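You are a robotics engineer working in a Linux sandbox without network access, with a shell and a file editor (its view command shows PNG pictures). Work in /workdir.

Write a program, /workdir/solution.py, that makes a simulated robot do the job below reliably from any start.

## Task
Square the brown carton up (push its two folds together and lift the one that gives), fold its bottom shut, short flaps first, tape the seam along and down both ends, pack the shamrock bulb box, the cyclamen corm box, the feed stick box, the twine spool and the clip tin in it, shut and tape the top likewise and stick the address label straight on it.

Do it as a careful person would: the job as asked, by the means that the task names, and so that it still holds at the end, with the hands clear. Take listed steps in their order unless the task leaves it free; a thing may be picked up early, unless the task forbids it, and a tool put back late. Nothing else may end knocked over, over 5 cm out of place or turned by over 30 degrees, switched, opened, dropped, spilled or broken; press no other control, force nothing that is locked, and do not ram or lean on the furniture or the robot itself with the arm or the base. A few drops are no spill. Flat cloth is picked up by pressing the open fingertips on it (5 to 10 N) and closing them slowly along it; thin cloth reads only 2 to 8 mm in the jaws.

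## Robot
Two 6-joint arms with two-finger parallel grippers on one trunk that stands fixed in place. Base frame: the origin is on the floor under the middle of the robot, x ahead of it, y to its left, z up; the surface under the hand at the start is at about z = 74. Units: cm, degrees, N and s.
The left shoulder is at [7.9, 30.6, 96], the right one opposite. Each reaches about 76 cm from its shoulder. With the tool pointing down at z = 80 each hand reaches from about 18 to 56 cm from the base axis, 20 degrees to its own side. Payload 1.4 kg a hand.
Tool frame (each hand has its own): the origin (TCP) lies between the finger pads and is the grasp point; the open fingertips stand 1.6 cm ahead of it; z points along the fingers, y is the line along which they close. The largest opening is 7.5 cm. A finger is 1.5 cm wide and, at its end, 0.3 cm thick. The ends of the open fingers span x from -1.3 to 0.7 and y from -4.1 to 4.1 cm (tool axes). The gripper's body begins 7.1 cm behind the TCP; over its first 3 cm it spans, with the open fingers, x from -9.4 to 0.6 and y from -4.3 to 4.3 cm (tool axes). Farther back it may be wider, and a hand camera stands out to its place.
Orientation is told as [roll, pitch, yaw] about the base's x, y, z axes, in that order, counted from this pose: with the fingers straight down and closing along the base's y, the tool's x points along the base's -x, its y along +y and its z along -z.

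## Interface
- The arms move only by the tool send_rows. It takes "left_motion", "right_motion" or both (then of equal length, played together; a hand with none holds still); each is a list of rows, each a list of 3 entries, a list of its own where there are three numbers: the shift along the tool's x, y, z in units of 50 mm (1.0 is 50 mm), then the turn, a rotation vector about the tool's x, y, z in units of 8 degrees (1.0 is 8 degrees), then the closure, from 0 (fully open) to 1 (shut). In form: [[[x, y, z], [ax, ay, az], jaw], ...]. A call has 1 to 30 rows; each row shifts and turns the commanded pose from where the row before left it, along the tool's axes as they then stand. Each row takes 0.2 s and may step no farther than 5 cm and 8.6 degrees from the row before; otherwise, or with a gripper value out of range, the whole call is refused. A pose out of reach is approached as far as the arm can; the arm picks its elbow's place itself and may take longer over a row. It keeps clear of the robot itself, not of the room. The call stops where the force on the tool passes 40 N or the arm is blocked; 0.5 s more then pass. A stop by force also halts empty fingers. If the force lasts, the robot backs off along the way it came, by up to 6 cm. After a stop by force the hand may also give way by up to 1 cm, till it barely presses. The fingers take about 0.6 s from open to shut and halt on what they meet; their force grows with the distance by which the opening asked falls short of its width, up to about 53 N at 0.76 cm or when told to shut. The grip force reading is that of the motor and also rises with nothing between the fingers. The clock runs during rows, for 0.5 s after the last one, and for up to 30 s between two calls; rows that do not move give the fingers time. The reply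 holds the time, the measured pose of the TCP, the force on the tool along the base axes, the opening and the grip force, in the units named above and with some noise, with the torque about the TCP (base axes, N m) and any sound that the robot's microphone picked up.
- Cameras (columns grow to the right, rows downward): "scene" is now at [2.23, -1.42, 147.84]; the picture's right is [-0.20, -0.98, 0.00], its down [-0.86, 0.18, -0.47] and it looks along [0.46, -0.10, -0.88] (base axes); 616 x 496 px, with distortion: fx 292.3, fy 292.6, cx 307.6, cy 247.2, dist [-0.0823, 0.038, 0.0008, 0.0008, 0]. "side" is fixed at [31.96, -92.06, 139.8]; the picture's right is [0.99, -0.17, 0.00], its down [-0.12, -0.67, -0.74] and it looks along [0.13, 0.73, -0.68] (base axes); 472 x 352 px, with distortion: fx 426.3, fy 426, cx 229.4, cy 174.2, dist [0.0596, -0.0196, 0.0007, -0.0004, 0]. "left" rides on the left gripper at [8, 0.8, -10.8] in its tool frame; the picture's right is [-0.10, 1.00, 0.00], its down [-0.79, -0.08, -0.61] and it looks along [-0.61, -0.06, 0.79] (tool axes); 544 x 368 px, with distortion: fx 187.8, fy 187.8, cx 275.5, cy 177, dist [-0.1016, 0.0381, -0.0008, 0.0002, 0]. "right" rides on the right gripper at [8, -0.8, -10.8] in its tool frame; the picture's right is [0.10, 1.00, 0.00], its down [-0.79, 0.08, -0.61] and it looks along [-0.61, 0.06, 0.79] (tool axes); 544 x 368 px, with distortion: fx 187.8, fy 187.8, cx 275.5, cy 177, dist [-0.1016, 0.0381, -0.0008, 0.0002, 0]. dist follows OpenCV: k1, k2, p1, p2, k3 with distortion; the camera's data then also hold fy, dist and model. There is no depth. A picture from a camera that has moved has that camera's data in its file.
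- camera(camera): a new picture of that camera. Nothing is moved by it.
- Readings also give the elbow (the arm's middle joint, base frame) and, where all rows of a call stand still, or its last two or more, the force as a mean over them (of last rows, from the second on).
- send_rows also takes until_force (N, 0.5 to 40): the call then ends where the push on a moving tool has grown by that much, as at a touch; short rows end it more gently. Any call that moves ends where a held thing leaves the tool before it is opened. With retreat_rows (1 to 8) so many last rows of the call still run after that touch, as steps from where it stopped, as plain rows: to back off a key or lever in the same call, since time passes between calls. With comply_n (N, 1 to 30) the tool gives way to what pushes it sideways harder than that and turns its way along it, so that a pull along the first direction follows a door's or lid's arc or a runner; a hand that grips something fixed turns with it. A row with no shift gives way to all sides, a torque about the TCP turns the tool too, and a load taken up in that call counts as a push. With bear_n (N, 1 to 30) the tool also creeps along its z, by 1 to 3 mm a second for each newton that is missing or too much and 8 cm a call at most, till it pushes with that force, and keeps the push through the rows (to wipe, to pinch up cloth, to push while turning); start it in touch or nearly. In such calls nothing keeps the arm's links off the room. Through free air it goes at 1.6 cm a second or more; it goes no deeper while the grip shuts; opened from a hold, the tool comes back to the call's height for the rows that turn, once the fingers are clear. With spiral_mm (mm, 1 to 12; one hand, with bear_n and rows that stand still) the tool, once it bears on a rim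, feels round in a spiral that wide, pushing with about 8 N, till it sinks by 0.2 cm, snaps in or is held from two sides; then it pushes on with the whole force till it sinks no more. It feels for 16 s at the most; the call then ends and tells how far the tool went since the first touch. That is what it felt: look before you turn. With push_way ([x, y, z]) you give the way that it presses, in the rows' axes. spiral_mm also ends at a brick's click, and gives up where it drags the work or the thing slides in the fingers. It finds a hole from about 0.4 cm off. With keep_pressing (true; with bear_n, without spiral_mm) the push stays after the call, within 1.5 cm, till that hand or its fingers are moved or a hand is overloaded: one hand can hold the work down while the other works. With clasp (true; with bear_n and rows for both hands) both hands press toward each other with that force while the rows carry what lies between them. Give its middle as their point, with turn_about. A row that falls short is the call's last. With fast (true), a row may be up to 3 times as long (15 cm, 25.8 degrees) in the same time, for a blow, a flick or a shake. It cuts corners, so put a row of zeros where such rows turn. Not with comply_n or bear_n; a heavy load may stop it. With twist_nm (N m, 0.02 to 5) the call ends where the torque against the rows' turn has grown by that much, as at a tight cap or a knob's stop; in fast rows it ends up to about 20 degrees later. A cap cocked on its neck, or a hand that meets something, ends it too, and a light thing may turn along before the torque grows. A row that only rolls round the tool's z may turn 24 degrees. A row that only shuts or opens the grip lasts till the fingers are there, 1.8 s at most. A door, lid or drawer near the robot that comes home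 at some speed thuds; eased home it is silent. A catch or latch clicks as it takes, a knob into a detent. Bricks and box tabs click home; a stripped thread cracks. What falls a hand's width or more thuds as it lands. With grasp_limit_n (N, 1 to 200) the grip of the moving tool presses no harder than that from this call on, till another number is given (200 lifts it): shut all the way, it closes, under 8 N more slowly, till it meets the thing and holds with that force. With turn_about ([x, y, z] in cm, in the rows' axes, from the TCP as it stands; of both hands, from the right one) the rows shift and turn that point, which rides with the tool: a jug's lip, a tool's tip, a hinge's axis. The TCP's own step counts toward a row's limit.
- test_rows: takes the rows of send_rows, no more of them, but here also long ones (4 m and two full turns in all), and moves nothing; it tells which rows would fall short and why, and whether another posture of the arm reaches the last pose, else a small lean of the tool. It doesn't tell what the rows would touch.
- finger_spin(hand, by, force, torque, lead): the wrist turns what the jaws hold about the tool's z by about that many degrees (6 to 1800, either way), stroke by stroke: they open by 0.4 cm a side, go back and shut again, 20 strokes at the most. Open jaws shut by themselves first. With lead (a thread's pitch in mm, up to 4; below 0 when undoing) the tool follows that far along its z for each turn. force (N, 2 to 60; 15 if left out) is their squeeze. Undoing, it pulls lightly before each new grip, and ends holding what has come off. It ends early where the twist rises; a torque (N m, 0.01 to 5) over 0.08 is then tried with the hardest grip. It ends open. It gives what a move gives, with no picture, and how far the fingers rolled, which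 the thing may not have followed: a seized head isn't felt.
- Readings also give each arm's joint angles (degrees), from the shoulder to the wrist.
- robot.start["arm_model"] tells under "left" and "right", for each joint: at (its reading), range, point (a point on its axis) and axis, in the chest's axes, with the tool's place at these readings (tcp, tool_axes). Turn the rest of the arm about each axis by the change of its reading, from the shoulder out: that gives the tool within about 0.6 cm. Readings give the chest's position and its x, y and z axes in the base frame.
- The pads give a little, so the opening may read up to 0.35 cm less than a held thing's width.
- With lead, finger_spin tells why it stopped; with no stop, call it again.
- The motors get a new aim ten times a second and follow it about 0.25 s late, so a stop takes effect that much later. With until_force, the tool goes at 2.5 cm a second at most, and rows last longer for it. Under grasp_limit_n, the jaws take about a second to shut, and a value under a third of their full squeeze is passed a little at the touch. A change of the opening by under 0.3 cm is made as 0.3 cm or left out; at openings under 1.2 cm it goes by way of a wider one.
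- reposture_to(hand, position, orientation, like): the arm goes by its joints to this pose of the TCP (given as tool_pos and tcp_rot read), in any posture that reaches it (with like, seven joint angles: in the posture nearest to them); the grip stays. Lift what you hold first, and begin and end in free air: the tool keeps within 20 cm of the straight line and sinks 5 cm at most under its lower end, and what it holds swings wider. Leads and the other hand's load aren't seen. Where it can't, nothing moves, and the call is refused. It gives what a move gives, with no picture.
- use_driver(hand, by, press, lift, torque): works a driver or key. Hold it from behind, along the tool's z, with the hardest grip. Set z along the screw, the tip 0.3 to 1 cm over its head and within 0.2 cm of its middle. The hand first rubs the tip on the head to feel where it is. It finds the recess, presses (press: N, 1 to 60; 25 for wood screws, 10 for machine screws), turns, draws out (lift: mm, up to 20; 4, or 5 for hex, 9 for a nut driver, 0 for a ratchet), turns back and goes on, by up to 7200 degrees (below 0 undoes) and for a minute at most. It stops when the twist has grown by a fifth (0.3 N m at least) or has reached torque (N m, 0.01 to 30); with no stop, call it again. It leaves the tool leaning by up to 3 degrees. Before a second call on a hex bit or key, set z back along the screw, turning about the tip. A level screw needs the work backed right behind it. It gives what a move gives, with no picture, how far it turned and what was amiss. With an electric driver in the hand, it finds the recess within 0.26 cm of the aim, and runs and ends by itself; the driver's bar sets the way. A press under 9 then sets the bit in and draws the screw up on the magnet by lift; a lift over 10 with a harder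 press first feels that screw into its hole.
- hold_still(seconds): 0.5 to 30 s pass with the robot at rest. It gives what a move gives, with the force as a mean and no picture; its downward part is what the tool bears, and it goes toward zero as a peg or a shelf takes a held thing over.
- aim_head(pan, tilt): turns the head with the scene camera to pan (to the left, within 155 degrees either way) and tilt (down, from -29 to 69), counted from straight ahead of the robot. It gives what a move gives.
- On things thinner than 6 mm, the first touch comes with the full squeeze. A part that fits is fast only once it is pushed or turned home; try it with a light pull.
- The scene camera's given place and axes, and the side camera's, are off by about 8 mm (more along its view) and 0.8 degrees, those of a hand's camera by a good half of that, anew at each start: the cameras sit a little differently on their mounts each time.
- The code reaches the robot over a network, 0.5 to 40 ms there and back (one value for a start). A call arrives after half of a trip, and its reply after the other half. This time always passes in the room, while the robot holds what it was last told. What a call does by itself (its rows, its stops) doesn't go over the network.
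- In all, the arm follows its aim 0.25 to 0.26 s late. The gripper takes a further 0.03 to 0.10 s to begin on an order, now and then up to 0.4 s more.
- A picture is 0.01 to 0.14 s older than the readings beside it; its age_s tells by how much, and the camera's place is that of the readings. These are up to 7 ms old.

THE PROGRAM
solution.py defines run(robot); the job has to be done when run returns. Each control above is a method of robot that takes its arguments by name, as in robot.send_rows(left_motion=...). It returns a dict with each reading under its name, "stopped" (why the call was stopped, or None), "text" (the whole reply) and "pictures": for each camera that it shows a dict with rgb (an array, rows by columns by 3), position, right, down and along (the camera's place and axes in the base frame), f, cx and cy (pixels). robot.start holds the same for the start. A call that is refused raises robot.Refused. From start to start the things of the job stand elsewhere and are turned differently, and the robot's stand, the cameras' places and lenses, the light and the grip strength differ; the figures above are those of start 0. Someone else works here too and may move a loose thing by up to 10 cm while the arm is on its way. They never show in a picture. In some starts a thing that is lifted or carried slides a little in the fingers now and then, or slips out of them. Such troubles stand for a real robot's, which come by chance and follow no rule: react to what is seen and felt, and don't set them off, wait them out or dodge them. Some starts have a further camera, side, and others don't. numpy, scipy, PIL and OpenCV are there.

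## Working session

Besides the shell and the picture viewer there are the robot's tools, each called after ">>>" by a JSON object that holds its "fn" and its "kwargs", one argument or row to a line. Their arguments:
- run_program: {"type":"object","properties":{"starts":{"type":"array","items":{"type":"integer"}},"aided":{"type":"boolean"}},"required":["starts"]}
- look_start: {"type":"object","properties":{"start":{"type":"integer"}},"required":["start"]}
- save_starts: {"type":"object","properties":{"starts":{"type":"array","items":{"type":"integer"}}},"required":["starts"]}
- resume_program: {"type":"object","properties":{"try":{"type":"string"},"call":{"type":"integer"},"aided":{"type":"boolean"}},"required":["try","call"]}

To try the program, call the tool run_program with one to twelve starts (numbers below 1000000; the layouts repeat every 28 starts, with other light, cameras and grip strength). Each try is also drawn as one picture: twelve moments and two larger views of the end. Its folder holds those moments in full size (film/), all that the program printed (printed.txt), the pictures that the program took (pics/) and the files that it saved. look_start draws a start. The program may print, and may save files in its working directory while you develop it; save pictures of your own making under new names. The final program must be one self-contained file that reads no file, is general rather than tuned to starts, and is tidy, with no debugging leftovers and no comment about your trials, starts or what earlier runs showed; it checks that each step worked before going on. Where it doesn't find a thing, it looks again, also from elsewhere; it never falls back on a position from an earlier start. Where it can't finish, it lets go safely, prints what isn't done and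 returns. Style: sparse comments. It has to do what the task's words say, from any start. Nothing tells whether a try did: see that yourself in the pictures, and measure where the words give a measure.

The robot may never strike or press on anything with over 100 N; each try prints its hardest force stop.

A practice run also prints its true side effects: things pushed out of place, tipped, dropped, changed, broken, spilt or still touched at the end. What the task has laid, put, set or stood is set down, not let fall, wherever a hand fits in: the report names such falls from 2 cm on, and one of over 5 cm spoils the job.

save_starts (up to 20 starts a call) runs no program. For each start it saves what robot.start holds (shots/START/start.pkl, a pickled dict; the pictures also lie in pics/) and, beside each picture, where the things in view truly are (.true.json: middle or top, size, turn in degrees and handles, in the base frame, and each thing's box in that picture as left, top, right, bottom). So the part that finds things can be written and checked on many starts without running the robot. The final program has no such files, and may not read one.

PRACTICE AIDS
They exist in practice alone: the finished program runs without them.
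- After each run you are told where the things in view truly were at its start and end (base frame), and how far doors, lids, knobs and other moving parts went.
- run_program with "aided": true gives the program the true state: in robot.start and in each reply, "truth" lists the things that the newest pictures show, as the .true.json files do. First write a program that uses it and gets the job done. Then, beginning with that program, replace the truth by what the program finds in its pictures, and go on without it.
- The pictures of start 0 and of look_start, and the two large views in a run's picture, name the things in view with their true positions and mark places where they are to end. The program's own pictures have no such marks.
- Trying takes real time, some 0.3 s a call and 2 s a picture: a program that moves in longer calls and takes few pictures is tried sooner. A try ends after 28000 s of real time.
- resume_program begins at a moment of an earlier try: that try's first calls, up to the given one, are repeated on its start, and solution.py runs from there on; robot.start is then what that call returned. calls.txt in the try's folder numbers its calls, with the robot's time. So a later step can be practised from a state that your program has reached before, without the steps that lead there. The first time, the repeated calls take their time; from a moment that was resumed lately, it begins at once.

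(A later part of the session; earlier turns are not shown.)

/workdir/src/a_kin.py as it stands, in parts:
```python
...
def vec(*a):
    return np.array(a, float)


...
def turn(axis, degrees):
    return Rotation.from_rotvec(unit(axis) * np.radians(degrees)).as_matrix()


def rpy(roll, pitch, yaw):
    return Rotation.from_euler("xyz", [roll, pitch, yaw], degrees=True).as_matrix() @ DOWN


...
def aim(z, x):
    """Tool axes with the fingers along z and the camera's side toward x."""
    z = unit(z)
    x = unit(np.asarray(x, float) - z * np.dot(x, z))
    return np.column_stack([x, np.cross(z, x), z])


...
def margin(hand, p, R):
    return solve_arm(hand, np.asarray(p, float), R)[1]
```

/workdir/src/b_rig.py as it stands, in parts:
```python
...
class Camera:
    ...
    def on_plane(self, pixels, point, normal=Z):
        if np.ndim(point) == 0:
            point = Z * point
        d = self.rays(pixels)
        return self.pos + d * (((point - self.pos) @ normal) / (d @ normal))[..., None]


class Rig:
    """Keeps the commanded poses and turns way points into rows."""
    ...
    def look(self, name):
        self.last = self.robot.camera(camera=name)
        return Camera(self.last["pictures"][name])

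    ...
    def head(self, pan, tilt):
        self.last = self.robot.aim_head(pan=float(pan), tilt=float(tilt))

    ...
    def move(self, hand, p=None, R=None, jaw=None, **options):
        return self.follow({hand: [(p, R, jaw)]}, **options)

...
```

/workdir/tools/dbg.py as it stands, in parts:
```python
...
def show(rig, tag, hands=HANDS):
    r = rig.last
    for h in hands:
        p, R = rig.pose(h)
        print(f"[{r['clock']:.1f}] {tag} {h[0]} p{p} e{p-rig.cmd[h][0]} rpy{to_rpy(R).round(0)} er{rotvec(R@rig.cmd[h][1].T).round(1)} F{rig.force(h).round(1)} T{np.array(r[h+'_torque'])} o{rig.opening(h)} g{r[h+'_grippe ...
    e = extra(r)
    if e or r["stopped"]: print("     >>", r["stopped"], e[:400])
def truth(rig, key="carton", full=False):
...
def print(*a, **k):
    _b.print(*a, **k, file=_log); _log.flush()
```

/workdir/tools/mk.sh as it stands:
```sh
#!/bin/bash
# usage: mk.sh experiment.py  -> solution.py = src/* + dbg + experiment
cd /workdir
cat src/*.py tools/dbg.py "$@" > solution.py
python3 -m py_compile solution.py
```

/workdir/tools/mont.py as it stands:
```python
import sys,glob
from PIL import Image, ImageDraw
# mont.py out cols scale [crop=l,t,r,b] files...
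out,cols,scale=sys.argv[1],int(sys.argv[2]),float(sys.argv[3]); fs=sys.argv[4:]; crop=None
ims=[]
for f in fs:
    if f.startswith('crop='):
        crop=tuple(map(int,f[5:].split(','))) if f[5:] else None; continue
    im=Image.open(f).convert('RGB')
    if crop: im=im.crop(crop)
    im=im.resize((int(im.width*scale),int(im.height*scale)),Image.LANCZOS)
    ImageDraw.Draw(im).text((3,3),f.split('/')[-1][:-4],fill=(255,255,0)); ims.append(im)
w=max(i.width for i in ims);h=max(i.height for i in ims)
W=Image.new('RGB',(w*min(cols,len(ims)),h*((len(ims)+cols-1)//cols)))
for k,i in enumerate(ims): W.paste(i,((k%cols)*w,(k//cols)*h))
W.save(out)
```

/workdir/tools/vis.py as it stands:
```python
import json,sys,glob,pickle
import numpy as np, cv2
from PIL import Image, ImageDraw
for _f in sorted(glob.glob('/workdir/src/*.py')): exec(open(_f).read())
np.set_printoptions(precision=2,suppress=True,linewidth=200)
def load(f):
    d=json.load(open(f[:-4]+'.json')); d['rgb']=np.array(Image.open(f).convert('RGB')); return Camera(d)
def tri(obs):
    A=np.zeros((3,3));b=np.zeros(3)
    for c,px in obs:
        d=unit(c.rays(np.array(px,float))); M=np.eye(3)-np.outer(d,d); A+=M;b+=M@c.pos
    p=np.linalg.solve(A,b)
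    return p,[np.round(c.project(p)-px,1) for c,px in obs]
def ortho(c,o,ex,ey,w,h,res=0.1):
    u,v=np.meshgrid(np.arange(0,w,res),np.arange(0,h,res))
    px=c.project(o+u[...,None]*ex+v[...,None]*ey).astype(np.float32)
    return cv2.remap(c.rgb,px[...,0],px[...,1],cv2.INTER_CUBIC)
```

>>> {"fn": "run_program", "kwargs": {
  "starts": [0]
}}

```text
start 0: the program ran to its end; ended at 14 s after 14 calls; force stops 0; side effects: none; picture: runs/005_start0/film.png
truly, at the start (base frame, cm): brown carton middle [42.2, -27.3, 74.2], turned -89.0 degrees; shamrock bulb box middle [46.5, 17.8, 76.0], turned -52.0 degrees; brown carton inside top [37.8, -27.4, 82.8], turned -89.0 degrees; cyclamen corm box middle [48.0, -6.2, 76.0], turned 93.0 degrees; feed stick box middle [40.2, 1.1, 75.2], turned 100.0 degrees; twine spool middle [35.6, -8.7, 75.9], turned -150.0 degrees; clip tin middle [49.7, 4.9, 75.5], turned -59.0 degrees; address label middle [63.3, -5.1, 81.5], turned -101.0 degrees; brown carton left bottom flap middle [33.2, -24.0, 74.9], turned to 0.0 degrees (shut 90.0, open 0.0); brown carton front bottom flap middle [32.8, -27.5, 74.2], turned to 0.0 degrees (shut 90.0, open 0.0); brown carton left wall middle [42.1, -23.8, 74.9], turned to 2.0 degrees (shut 90.0, open 0.0); brown carton back bottom flap middle [33.1, -44.5, 75.2], turned to 0.0 degrees (shut 90.0, open 0.0); brown carton left top flap middle [51.1, -23.7, 74.9], turned to 0.0 degrees (shut 90.0, open 0.0); spider plantlet middle [49.9, 53.3, 79.8], turned 90.0 degrees; brown carton front top flap middle [51.6, -27.2, 74.2], turned to 0.0 degrees (shut 90.0, open 0.0); brown carton back wall middle [42.5, -44.3, 75.2], turned to 178.0 degrees (shut 90.0, open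 0.0)
truly, at the end (base frame, cm): brown carton middle [42.2, -27.3, 74.2], turned -89.0 degrees; shamrock bulb box middle [46.5, 17.8, 76.0], turned -52.0 degrees; brown carton inside top [37.8, -27.4, 82.8], turned -89.0 degrees; cyclamen corm box middle [48.0, -6.2, 76.0], turned 93.0 degrees; feed stick box middle [40.2, 1.1, 75.2], turned 100.0 degrees; twine spool middle [35.6, -8.7, 75.9], turned -150.0 degrees; clip tin middle [49.7, 4.9, 75.5], turned -59.0 degrees; address label middle [63.3, -5.1, 81.5], turned -101.0 degrees; red tape gun middle [56.5, -71.0, 76.9], turned -7.0 degrees; brown carton right bottom flap middle [33.6, -48.0, 74.5], turned to -0.0 degrees (shut 90.0, open 0.0); brown carton right wall middle [42.6, -47.9, 74.5], turned to 2.0 degrees (shut 90.0, open 0.0); brown carton back bottom flap middle [33.1, -44.5, 75.2], turned to 0.0 degrees (shut 90.0, open 0.0); brown carton back wall middle [42.5, -44.3, 75.2], turned to 178.0 degrees (shut 90.0, open 0.0); brown carton right top flap middle [51.6, -47.7, 74.5], turned to -0.0 degrees (shut 90.0, open 0.0); spider plantlet middle [49.9, 53.3, 79.8], turned 90.0 degrees; brown carton back top flap middle [51.9, -44.1, 75.2], turned to 0.0 degrees (shut 90.0, open 0.0)
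truly, parts that move: brown carton left bottom flap turns from 90 (shut) to 0 (open) degrees: 0 at the start, 0 to 0 on the way, 0 at the end; brown carton front bottom flap turns from 90 (shut) to 0 (open) degrees: 0 at the start, 0 to 0 on the way, 0 at the end; brown carton left wall turns from 90 (shut) to 0 (open) degrees: 2 at the start, 2 to 2 on the way, 2 at the end; brown carton back bottom flap turns from 90 (shut) to 0 (open) degrees: 0 at the start, 0 to 0 on the way, 0 at the end; brown carton left top flap turns from 90 (shut) to 0 (open) degrees: 0 at the start, 0 to 0 on the way, 0 at the end; brown carton front top flap turns from 90 (shut) to 0 (open) degrees: 0 at the start, 0 to 0 on the way, 0 at the end; brown carton back wall turns from 90 (shut) to 0 (open) degrees: 178 at the start, 178 to 178 on the way, 178 at the end; brown carton right wall turns from 90 (shut) to 0 (open) degrees: 2 at the start, 2 to 2 on the way, 2 at the end
```

```bash
cd /workdir; cat runs/005_start0/log.txt;  python3 tools/mont.py v/a.png 2 1.7 $(ls runs/005_start0/pics/*right.png | tail -7 | sed 1d)
```

```text
[3.0] go m28 r p[ 45.03 -54.77  95.22] e[0.03 0.23 0.22] rpy[ -0. -20. -29.] er[-0.5 -0.1  0.6] F[-3.6  2.8 -1.1] T[-0.05 -0.02  0.02] o0.0 g33.6
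[4.3] go m23 r p[ 55.07 -59.68  92.38] e[0.07 0.32 0.38] rpy[ -0. -35. -10.] er[-0.2 -0.1 -0.2] F[-7.3  5.7 -2. ] T[-0.05 -0.07 -0.09] o0.0 g34.1
[6.7] go m11 r p[ 45.13 -74.76  89.75] e[ 0.13  0.24 -0.25] rpy[  0. -35. -69.] er[ 0.2 -0.1  0.8] F[-5.8  6.  -1.6] T[-0.03 -0.05  0.06] o0.0 g33.9
[8.3] go m9 r p[ 55.39 -70.32  89.03] e[ 0.39 -0.32  1.03] rpy[ -0. -41. -40.] er[-1.  -1.1 -0.5] F[-2.4  2.  -0.9] T[-0.05  0.   -0.05] o0.0 g33.7
[9.9] go m39 r p[ 60.24 -59.93  84.68] e[ 0.24  0.07 -0.32] rpy[-20. -40.  -1.] er[ 0.3 -0.2 -0.2] F[ 4.5 -2.6 -0.6] T[ 0.06 -0.03  0.03] o0.0 g33.6
[12.1] go m27 r p[ 45.18 -70.23  83.04] e[ 0.18 -0.23  0.04] rpy[ -0. -25. -50.] er[-0.5  0.1  0.2] F[ 4.7 -5.5 -0.6] T[0.03 0.04 0.05] o0.0 g33.7
[13.5] go m33 r p[ 35.18 -71.88  80.11] e[ 0.18  0.12 -0.89] rpy[  0. -15. -70.] er[0.4 0.1 0.3] F[ 0.5 -2.2 -0.8] T[-0.01 -0.07  0.04] o0.0 g33.4
```

View /workdir/v/a.png

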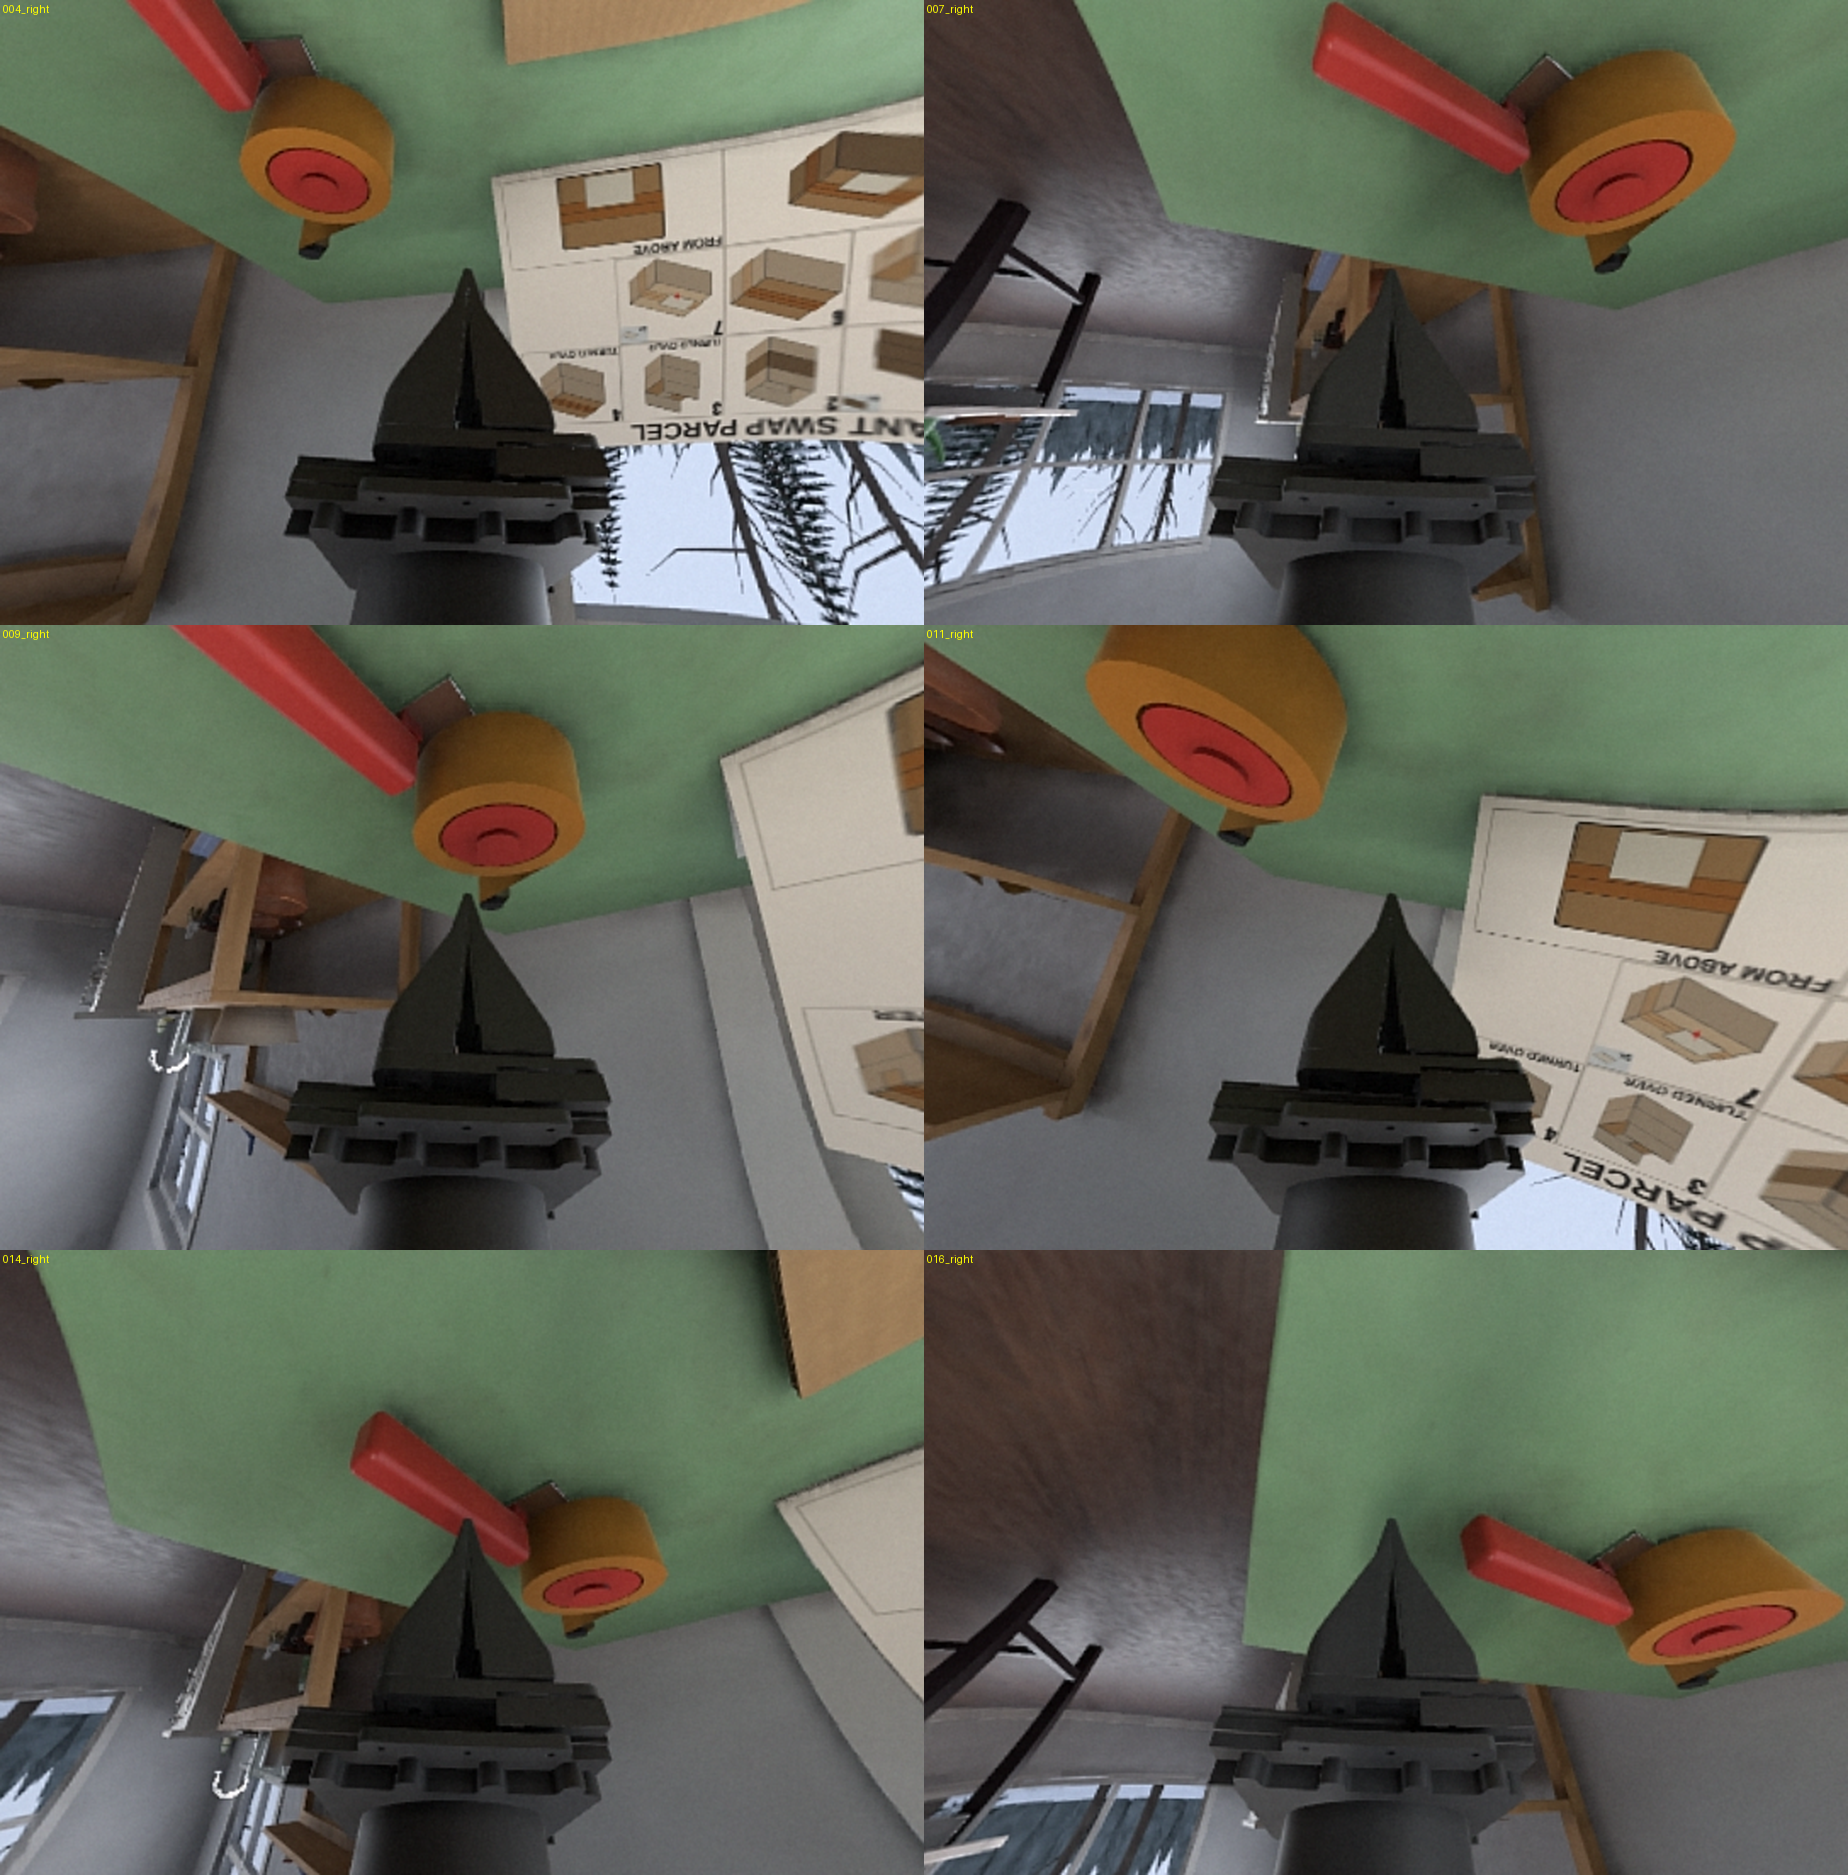

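```bash
cd /workdir; cat > /tmp/t.py <<'E'
exec(open('/workdir/tools/vis.py').read())
n=['004','007','009','011','014','016']
C=[load(f'runs/005_start0/pics/{k}_right.png') for k in n]
def P(x,y):
    i=int(y//625)*2+int(x//924); return C[i],((x%924)/1.7-.5,(y%625)/1.7-.5)
print('hub',tri([P(319,181),P(1623,182),P(498,835),P(1214,756),P(593,1589),P(1723,1632)]))
print('roller',tri([P(313,253),P(1612,264),P(492,904),P(1234,838),P(576,1633),P(1697,1683)]))
print('plate corner',tri([P(303,36),P(1547,55),P(452,678),P(553,1482),P(1636,1532)]))
print('handle far top',tri([P(237,108),P(1520,166),P(403,790),P(521,1560),P(1626,1618)]))
print('handle near top',tri([P(1320,62),P(358,1460),P(1472,1560)]))
s=load('runs/004_start0/pics/018_scene.png')
S=lambda x,y:(200+x/4-.5,100+y/4-.5)
for nme,px,z in(('hub',S(727,374),79.6),('roller',S(719,296),79.6),('hfar',S(788,420),78.5),('hnear',S(868,512),78.5),('plate',S(748,468),74.1)): print(nme,s.on_plane(px,z))
E
python3 /tmp/t.py
```

```text
hub (array([ 59.6 , -71.45,  80.74]), [array([  3.6, -12.6]), array([4.8, 4.2]), array([  4.1, -18. ]), array([-1.7, 18.6]), array([-1. ,  1.9]), array([-7.2, 10.7])])
roller (array([ 70.11, -78.33,  81.28]), [array([ 1.3, -9.4]), array([4.5, 3.8]), array([  3.3, -13.1]), array([-3.3, 11.7]), array([0.1, 1.5]), array([-5. ,  7.9])])
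plate corner (array([ 54.39, -71.39,  73.77]), [array([  3.1, -10.5]), array([8.5, 9. ]), array([  5.6, -19.8]), array([-2.2,  2.9]), array([-6.9, 10.5])])
handle far top (array([ 54.86, -74.84,  79.39]), [array([ 2.6, -9.8]), array([7.9, 5.9]), array([  4.7, -17.5]), array([-1.6,  4.8]), array([-6.3, 11.3])])
handle near top (array([ 40.74, -73.93,  78.54]), [array([ 5.7, -5.7]), array([-2. , -4.2]), array([-3. ,  7.3])])
hub [ 62.55 -70.67  79.6 ]
roller [ 72.47 -77.87  79.6 ]
hfar [ 55.62 -72.41  78.5 ]
hnear [ 43.29 -70.54  78.5 ]
plate [ 55.67 -68.84  74.1 ]
```

```bash
cd /workdir; cat > exp/e3.py <<'E'
def run(robot):
    rig=Rig(robot)
    h='right'
    def go(p,R,pic=False,jaw=None,h='right',**k):
        m=margin(h,p,R)
        rig.move(h,vec(*p),R,jaw,**k); show(rig,f'go m{m:.0f}',[h])
        if pic: rig.look(h); truth(rig,'gun',True)
    R=rpy(0,-35,-7)
    go((45,-55,90),R)
    go((48,-71,84),R,True)
    go((52.5,-71.7,76.6),R,True,step=1.5)
    go((52.5,-71.7,76.6),R,True,1)
    go((52.5,-71.7,85),R,True,step=1.5)
    go((35,-45,95),R,True)
    go((30,-20,100),R,True)
    rig.head(-20,52); rig.look('scene');rig.look('side')
    go((35,-20,105),rpy(0,-90,0),True)
    rig.look('scene');rig.look('side')
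    go((38,12,108),aim((0.2,-1,0),(0,0,1)) if 0 else aim((0.3,-1,0),(0,0,-1)),True,1,h='left')
    go((35,-10,105),rpy(0,-90,0)@turn(Z,90),True)
    rig.look('scene');rig.look('side');rig.look('left')
    go((35,-10,105),rpy(0,-90,0))
    go((35,-30,105),rpy(0,-90,0)@turn(Z,-90),True)
    rig.look('scene');rig.look('side');rig.look('left')
E
tools/mk.sh exp/e3.py
```

```text
(no output)
```

>>> {"fn": "run_program", "kwargs": {
  "starts": [0],
  "aided": true
}}

```text
start 0: the program ran to its end; ended at 32 s after 33 calls; force stops 0; side effects: sp gun is still touched; picture: runs/006_start0/film.png
truly, at the start (base frame, cm): brown carton middle [42.2, -27.3, 74.2], turned -89.0 degrees; shamrock bulb box middle [46.5, 17.8, 76.0], turned -52.0 degrees; brown carton inside top [37.8, -27.4, 82.8], turned -89.0 degrees; cyclamen corm box middle [48.0, -6.2, 76.0], turned 93.0 degrees; feed stick box middle [40.2, 1.1, 75.2], turned 100.0 degrees; twine spool middle [35.6, -8.7, 75.9], turned -150.0 degrees; clip tin middle [49.7, 4.9, 75.5], turned -59.0 degrees; address label middle [63.3, -5.1, 81.5], turned -101.0 degrees; brown carton left bottom flap middle [33.2, -24.0, 74.9], turned to 0.0 degrees (shut 90.0, open 0.0); brown carton front bottom flap middle [32.8, -27.5, 74.2], turned to 0.0 degrees (shut 90.0, open 0.0); brown carton left wall middle [42.1, -23.8, 74.9], turned to 2.0 degrees (shut 90.0, open 0.0); brown carton back bottom flap middle [33.1, -44.5, 75.2], turned to 0.0 degrees (shut 90.0, open 0.0); brown carton left top flap middle [51.1, -23.7, 74.9], turned to 0.0 degrees (shut 90.0, open 0.0); spider plantlet middle [49.9, 53.3, 79.8], turned 90.0 degrees; brown carton front top flap middle [51.6, -27.2, 74.2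], turned to 0.0 degrees (shut 90.0, open 0.0); brown carton back wall middle [42.5, -44.3, 75.2], turned to 178.0 degrees (shut 90.0, open 0.0)
truly, at the end (base frame, cm): shamrock bulb box middle [46.5, 17.8, 76.0], turned -52.0 degrees; brown carton inside top [37.8, -27.4, 82.8], turned -89.0 degrees; cyclamen corm box middle [48.0, -6.2, 76.0], turned 93.0 degrees; feed stick box middle [40.2, 1.1, 75.2], turned 100.0 degrees; twine spool middle [35.6, -8.7, 75.9], turned -150.0 degrees; clip tin middle [49.7, 4.9, 75.5], turned -59.0 degrees; address label middle [63.3, -5.1, 81.5], turned -101.0 degrees; red tape gun middle [37.5, -24.8, 97.8], turned 58.0 degrees; brown carton left bottom flap middle [33.2, -24.0, 74.9], turned to 0.0 degrees (shut 90.0, open 0.0); brown carton front bottom flap middle [32.8, -27.5, 74.2], turned to 0.0 degrees (shut 90.0, open 0.0); brown carton left wall middle [42.1, -23.8, 74.9], turned to 2.0 degrees (shut 90.0, open 0.0); brown carton back bottom flap middle [33.1, -44.5, 75.2], turned to 0.0 degrees (shut 90.0, open 0.0); brown carton back wall middle [42.5, -44.3, 75.2], turned to 178.0 degrees (shut 90.0, open 0.0); brown carton left top flap middle [51.1, -23.7, 74.9], turned to 0.0 degrees (shut 90.0, open 0.0); brown carton front top flap middle [51.6, -27.2, 74.2], turned to 0.0 degrees (shut 90.0, open 0.0); brown carton right bottom flap middle [33.6, -48.0, 74.5], turned to -0.0 degrees (shut 90.0, open 0.0)
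truly, parts that move: brown carton left bottom flap turns from 90 (shut) to 0 (open) degrees: 0 at the start, 0 to 0 on the way, 0 at the end; brown carton front bottom flap turns from 90 (shut) to 0 (open) degrees: 0 at the start, 0 to 0 on the way, 0 at the end; brown carton left wall turns from 90 (shut) to 0 (open) degrees: 2 at the start, 2 to 2 on the way, 2 at the end; brown carton back bottom flap turns from 90 (shut) to 0 (open) degrees: 0 at the start, 0 to 0 on the way, 0 at the end; brown carton left top flap turns from 90 (shut) to 0 (open) degrees: 0 at the start, 0 to 0 on the way, 0 at the end; brown carton front top flap turns from 90 (shut) to 0 (open) degrees: 0 at the start, 0 to 0 on the way, 0 at the end; brown carton back wall turns from 90 (shut) to 0 (open) degrees: 178 at the start, 178 to 178 on the way, 178 at the end; brown carton right wall turns from 90 (shut) to 0 (open) degrees: 2 at the start, 2 to 2 on the way, 2 at the end
```

```bash
cd /workdir; cat runs/006_start0/log.txt; cd runs/006_start0/pics; ls *.png | tr '\n' ' '; python3 /workdir/tools/mont.py /workdir/v/a.png 4 0.85 $(ls *.png | grep -v ^000)
```

```text
[3.0] go m60 r p[ 44.84 -54.66  90.11] e[-0.16  0.34  0.11] rpy[  0. -35.  -7.] er[ 0.1  0.2 -0.1] F[-1.7  2.   0.6] T[-0.01  0.07  0.02] o7.5 g0.1
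[4.7] go m20 r p[ 48.1  -70.7   83.89] e[ 0.1   0.3  -0.11] rpy[  0. -35.  -7.] er[ 0.   0.1 -0.2] F[-4.8  7.8 -0.6] T[-0.04 -0.02 -0.09] o7.5 g0.0
    {'name': 'red tape gun', 'centre': [56.5, -71.0, 76.9], 'size': [30.7, 12.5, 5.8], 'yaw': -7.0, 'tilt': 0, 'foot_top_z': [74.0, 79.8], 'handles': [[47.0, -71.5, 76.9]]}
[6.5] go m-15 r p[ 52.43 -72.71  79.89] e[0. 0. 0.] rpy[ -3. -38.  -5.] er[0. 0. 0.] F[-1.6  1.4  4.9] T[-0.08 -0.03  0.  ] o7.5 g0.0
     >> None right hand out of reach, approached as far as the arm can: row 6 (row 6: the arm is stretched; short by 1.1 cm and 0.0 degrees)
    {'name': 'red tape gun', 'centre': [56.5, -71.0, 76.9], 'size': [30.7, 12.5, 5.8], 'yaw': -8.0, 'tilt': 0, 'foot_top_z': [74.0, 79.8], 'handles': [[47.0, -71.5, 76.9]]}
[7.5] go m-15 r p[ 51.38 -72.92  77.85] e[0. 0. 0.] rpy[ -3. -36.  -6.] er[0. 0. 0.] F[-10.1   7.4   4.4] T[-0.36 -0.16 -0.05] o2.22 g52.9
     >> None right hand out of reach, approached as far as the arm can: row 2 (row 2: the arm is stretched; short by 1.7 cm and 2.0 degrees)
    {'name': 'red tape gun', 'centre': [56.7, -70.2, 77.0], 'size': [30.7, 12.5, 5.8], 'yaw': -13.0, 'tilt': 1, 'foot_top_z': [73.9, 80.1], 'handles': [[47.2, -69.7, 76.9]]}
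[9.0] go m-24 r p[ 50.74 -72.64  76.84] e[0. 0. 0.] rpy[ -3. -34.  -6.] er[0. 0. 0.] F[ 1.  -0.8  1.2] T[-0.18  0.05  0.01] o2.2 g52.8
     >> stopped in row 3 (right hand): the arm was blocked; the commanded pose is now the measured one right hand out of reach, approached as far as the arm can: row 2 (row 2: the arm is stretched; short by 1.3 cm and 1.0 degrees) | stops so far: 1 | stopped in row 3 (right hand): the arm was blocked; the commanded pose is now the measured one
    {'name': 'red tape gun', 'centre': [56.9, -70.4, 77.0], 'size': [30.7, 12.5, 5.8], 'yaw': -13.0, 'tilt': 1, 'foot_top_z': [73.9, 80.0], 'handles': [[47.4, -70.0, 76.9]]}
[12.2] go m53 r p[ 33.49 -44.47  94.26] e[-1.51  0.53 -0.74] rpy[  2. -29.  -9.] er[ 2.8  5.5 -0.5] F[ 1.3 -0.5 -4. ] T[-0.11  0.3  -0.09] o2.18 g52.8
     >> None stops so far: 1
    {'name': 'red tape gun', 'centre': [41.1, -43.8, 95.8], 'size': [30.7, 12.5, 5.8], 'yaw': -11.0, 'tilt': 7, 'foot_top_z': [91.2, 100.5], 'handles': [[31.6, -43.8, 96.3]]}
[14.5] go m36 r p[ 28.54 -20.67  99.84] e[-1.46 -0.67 -0.16] rpy[ -0. -29.  -6.] er[0.3 5.7 1. ] F[-1.3 -3.3 -6.5] T[0.   0.31 0.07] o2.18 g53.3
     >> None stops so far: 1
    {'name': 'red tape gun', 'centre': [34.7, -20.5, 99.5], 'size': [30.7, 12.5, 5.8], 'yaw': -9.0, 'tilt': 7, 'foot_top_z': [94.8, 104.3], 'handles': [[25.3, -20.7, 100.6]]}
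[17.9] go m15 r p[ 34.46 -20.57 102.67] e[-0.54 -0.57 -2.33] rpy[-29. -82.  30.] er[-4.1  7.3  0.7] F[ 0.3 -1.8 -1.5] T[-0.1   0.27  0.02] o2.18 g53.2
     >> None stops so far: 1
    {'name': 'red tape gun', 'centre': [38.4, -18.9, 106.0], 'size': [30.7, 12.5, 5.8], 'yaw': 3.0, 'tilt': 47, 'foot_top_z': [92.6, 119.3], 'handles': [[32.0, -21.0, 99.2]]}
[21.8] go m19 l p[ 38.2   11.95 108.09] e[ 0.2  -0.05  0.09] rpy[116. -90. 171.] er[-0.  -0.1  0.6] F[-0.4  0.4  0. ] T[0.01 0.07 0.02] o0.0 g36.5
     >> None stops so far: 1
    {'name': 'red tape gun', 'centre': [38.4, -18.9, 106.0], 'size': [30.7, 12.5, 5.8], 'yaw': 3.0, 'tilt': 47, 'foot_top_z': [92.6, 119.3], 'handles': [[32.0, -21.0, 99.2]]}
[25.0] go m12 r p[ 34.79 -10.24 103.39] e[-0.21 -0.24 -1.61] rpy[ 85.  -3. -89.] er[-3.3  5.   1. ] F[ 2.6 -0.3 -3.7] T[0.25 0.18 0.06] o2.18 g52.9
     >> None stops so far: 1
    {'name': 'red tape gun', 'centre': [38.4, -16.2, 103.6], 'size': [30.7, 12.5, 5.8], 'yaw': -55.0, 'tilt': 83, 'foot_top_z': [96.5, 110.7], 'handles': [[32.9, -8.6, 102.2]]}
[28.3] go m25 r p[ 34.67 -10.63 103.48] e[-0.33 -0.63 -1.52] rpy[-48. -83.  49.] er[-5.3  4.7  0.9] F[ 0.4 -3.1 -6. ] T[-0.11  0.2   0.09] o2.18 g53.3
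     >> None stops so far: 1
[31.5] go m3 r p[ 34.83 -30.09 102.04] e[-0.17 -0.09 -2.96] rpy[-81.   2.  90.] er[-2.1  9.3 -0.2] F[ 0.8  1.  -2.6] T[-0.34  0.19 -0.04] o2.18 g52.6
     >> None stops so far: 1
    {'name': 'red tape gun', 'centre': [37.5, -24.8, 97.8], 'size': [30.7, 12.5, 5.8], 'yaw': 58.0, 'tilt': 79, 'foot_top_z': [89.7, 106.0], 'handles': [[32.9, -32.7, 100.4]]}
000_left.png 000_right.png 000_scene.png 000_side.png 003_right.png 006_right.png 008_right.png 010_right.png 013_right.png 015_right.png 017_scene.png 018_side.png 020_right.png 021_scene.png 022_side.png 024_left.png 027_right.png 028_scene.png 029_side.png 030_left.png 034_right.png 035_scene.png 036_side.png 037_left.png 
```

View /workdir/v/a.png

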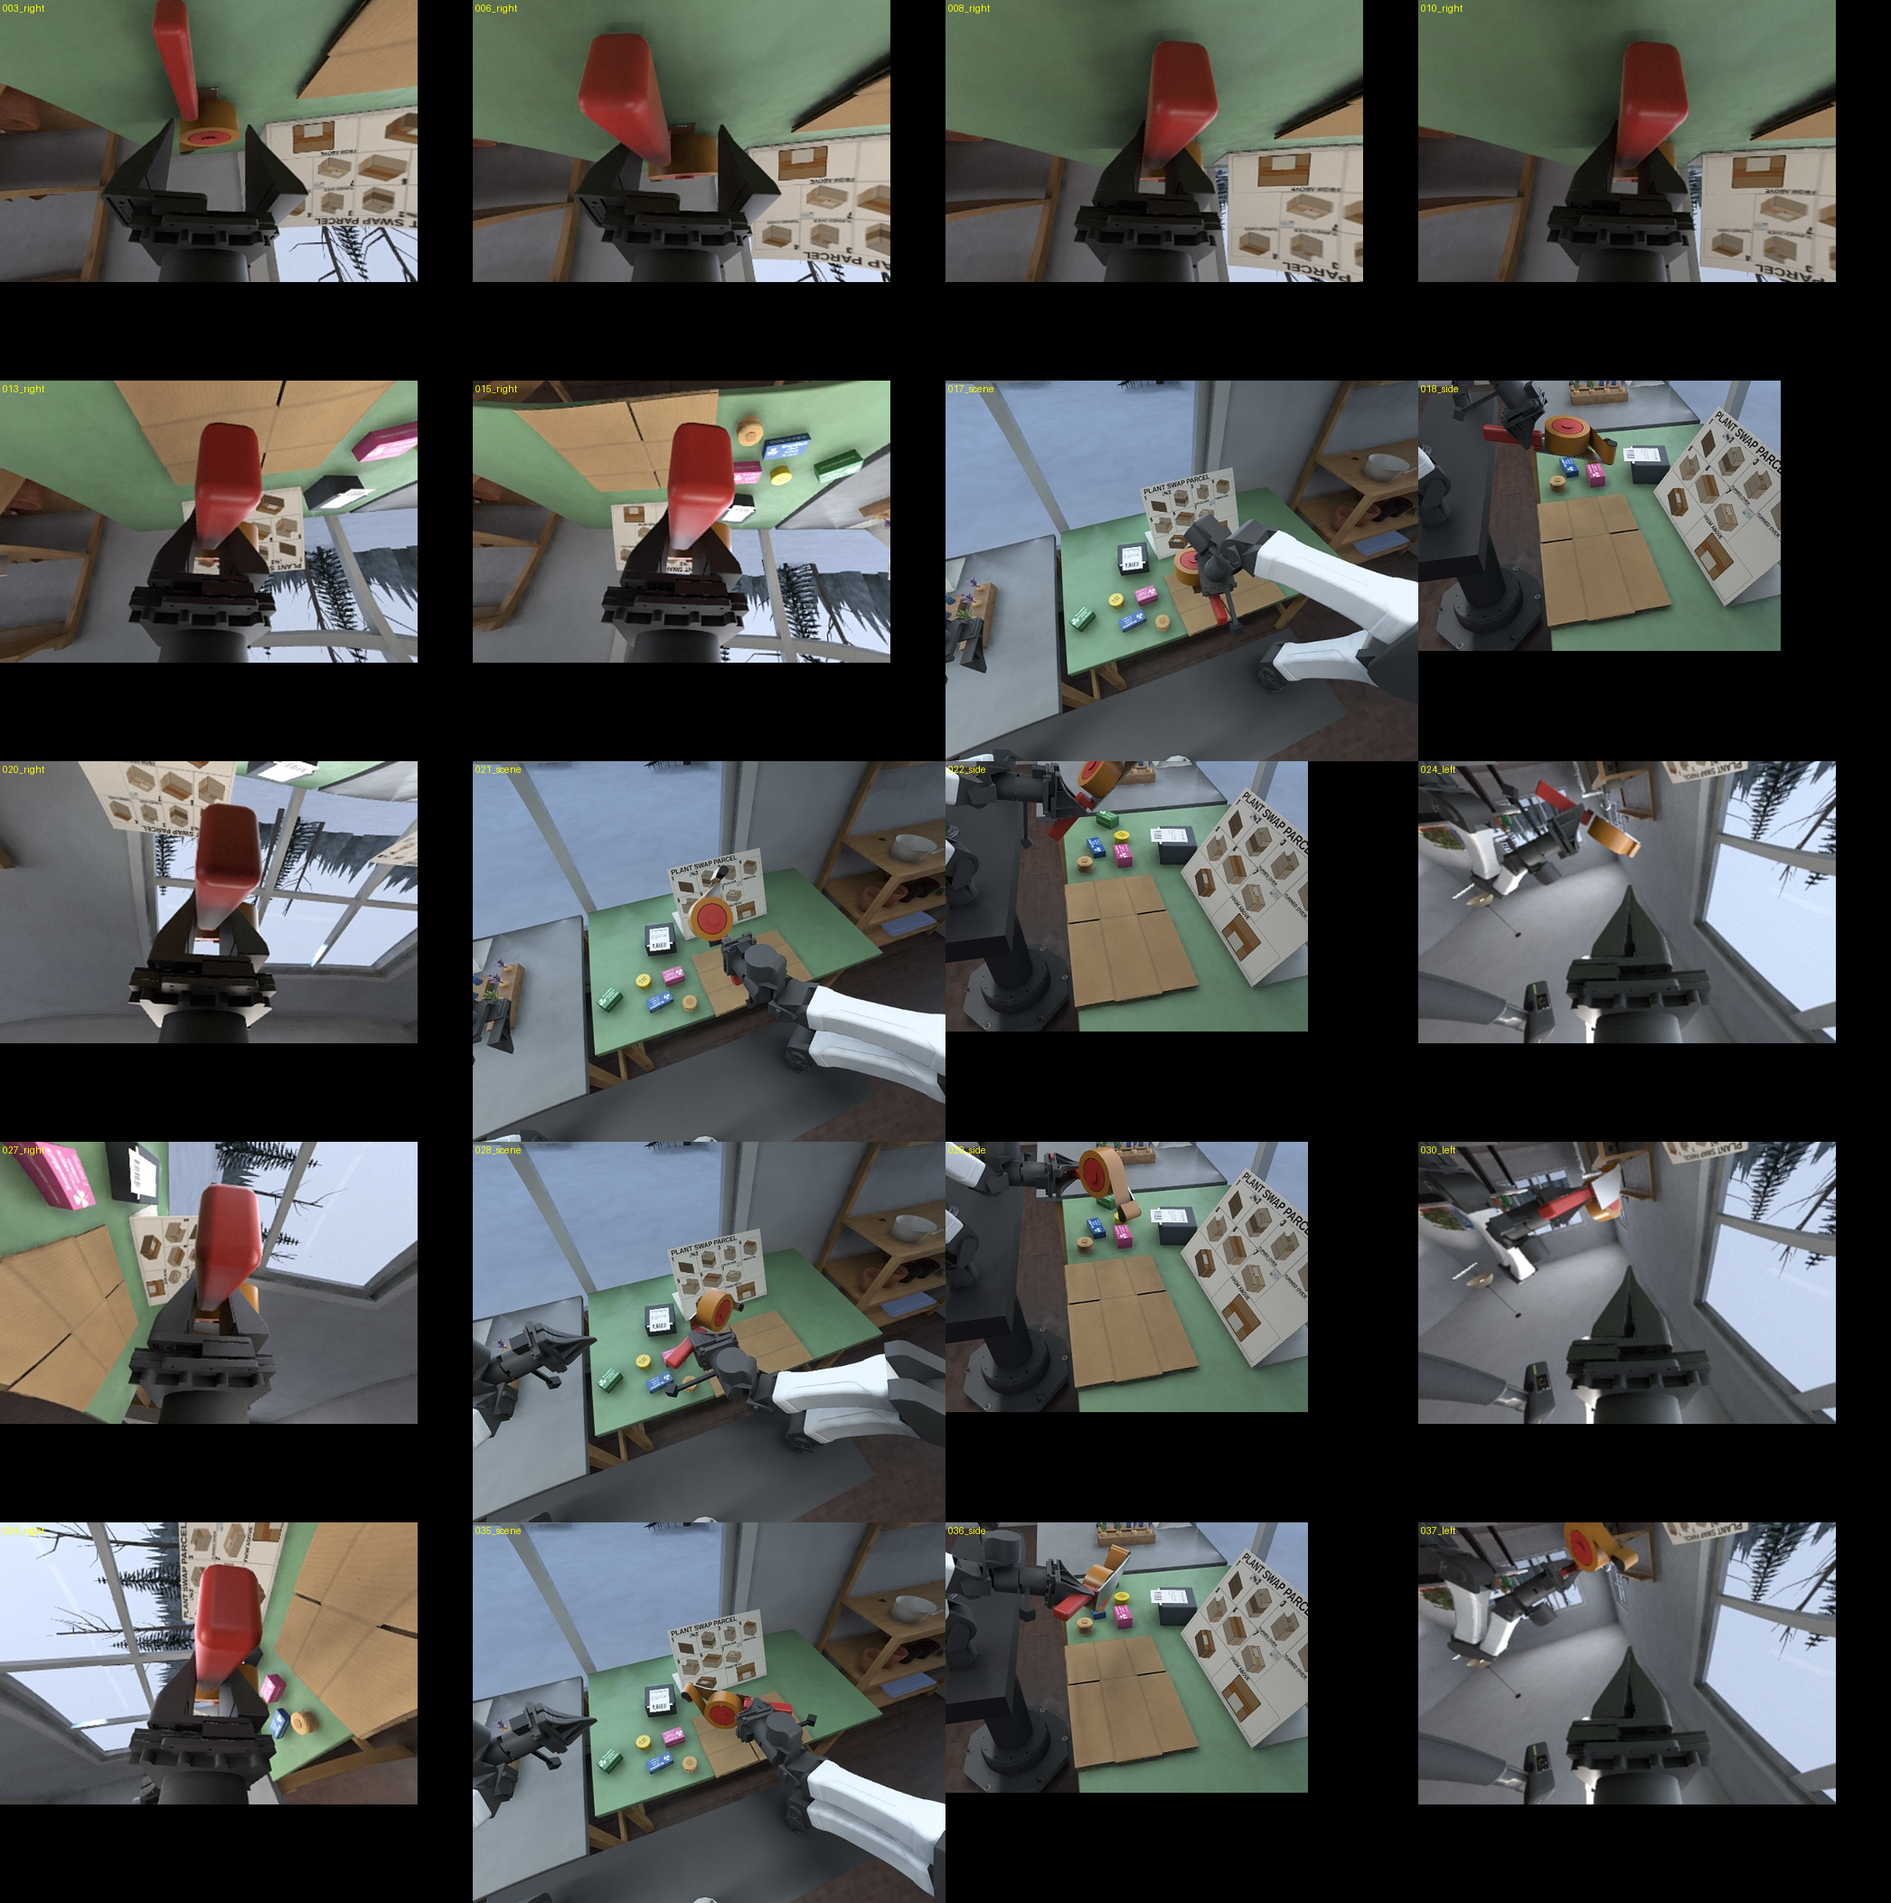

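```bash
cd /workdir/runs/006_start0/pics; python3 /workdir/tools/mont.py /workdir/v/a.png 3 4 crop=255,120,385,250 021_scene.png crop=140,0,270,130 029_side.png crop=170,10,300,140 018_side.png crop=255,190,385,320 035_scene.png crop=150,0,280,130 036_side.png crop=170,0,300,130 037_left.png
```

```text
(no output)
```

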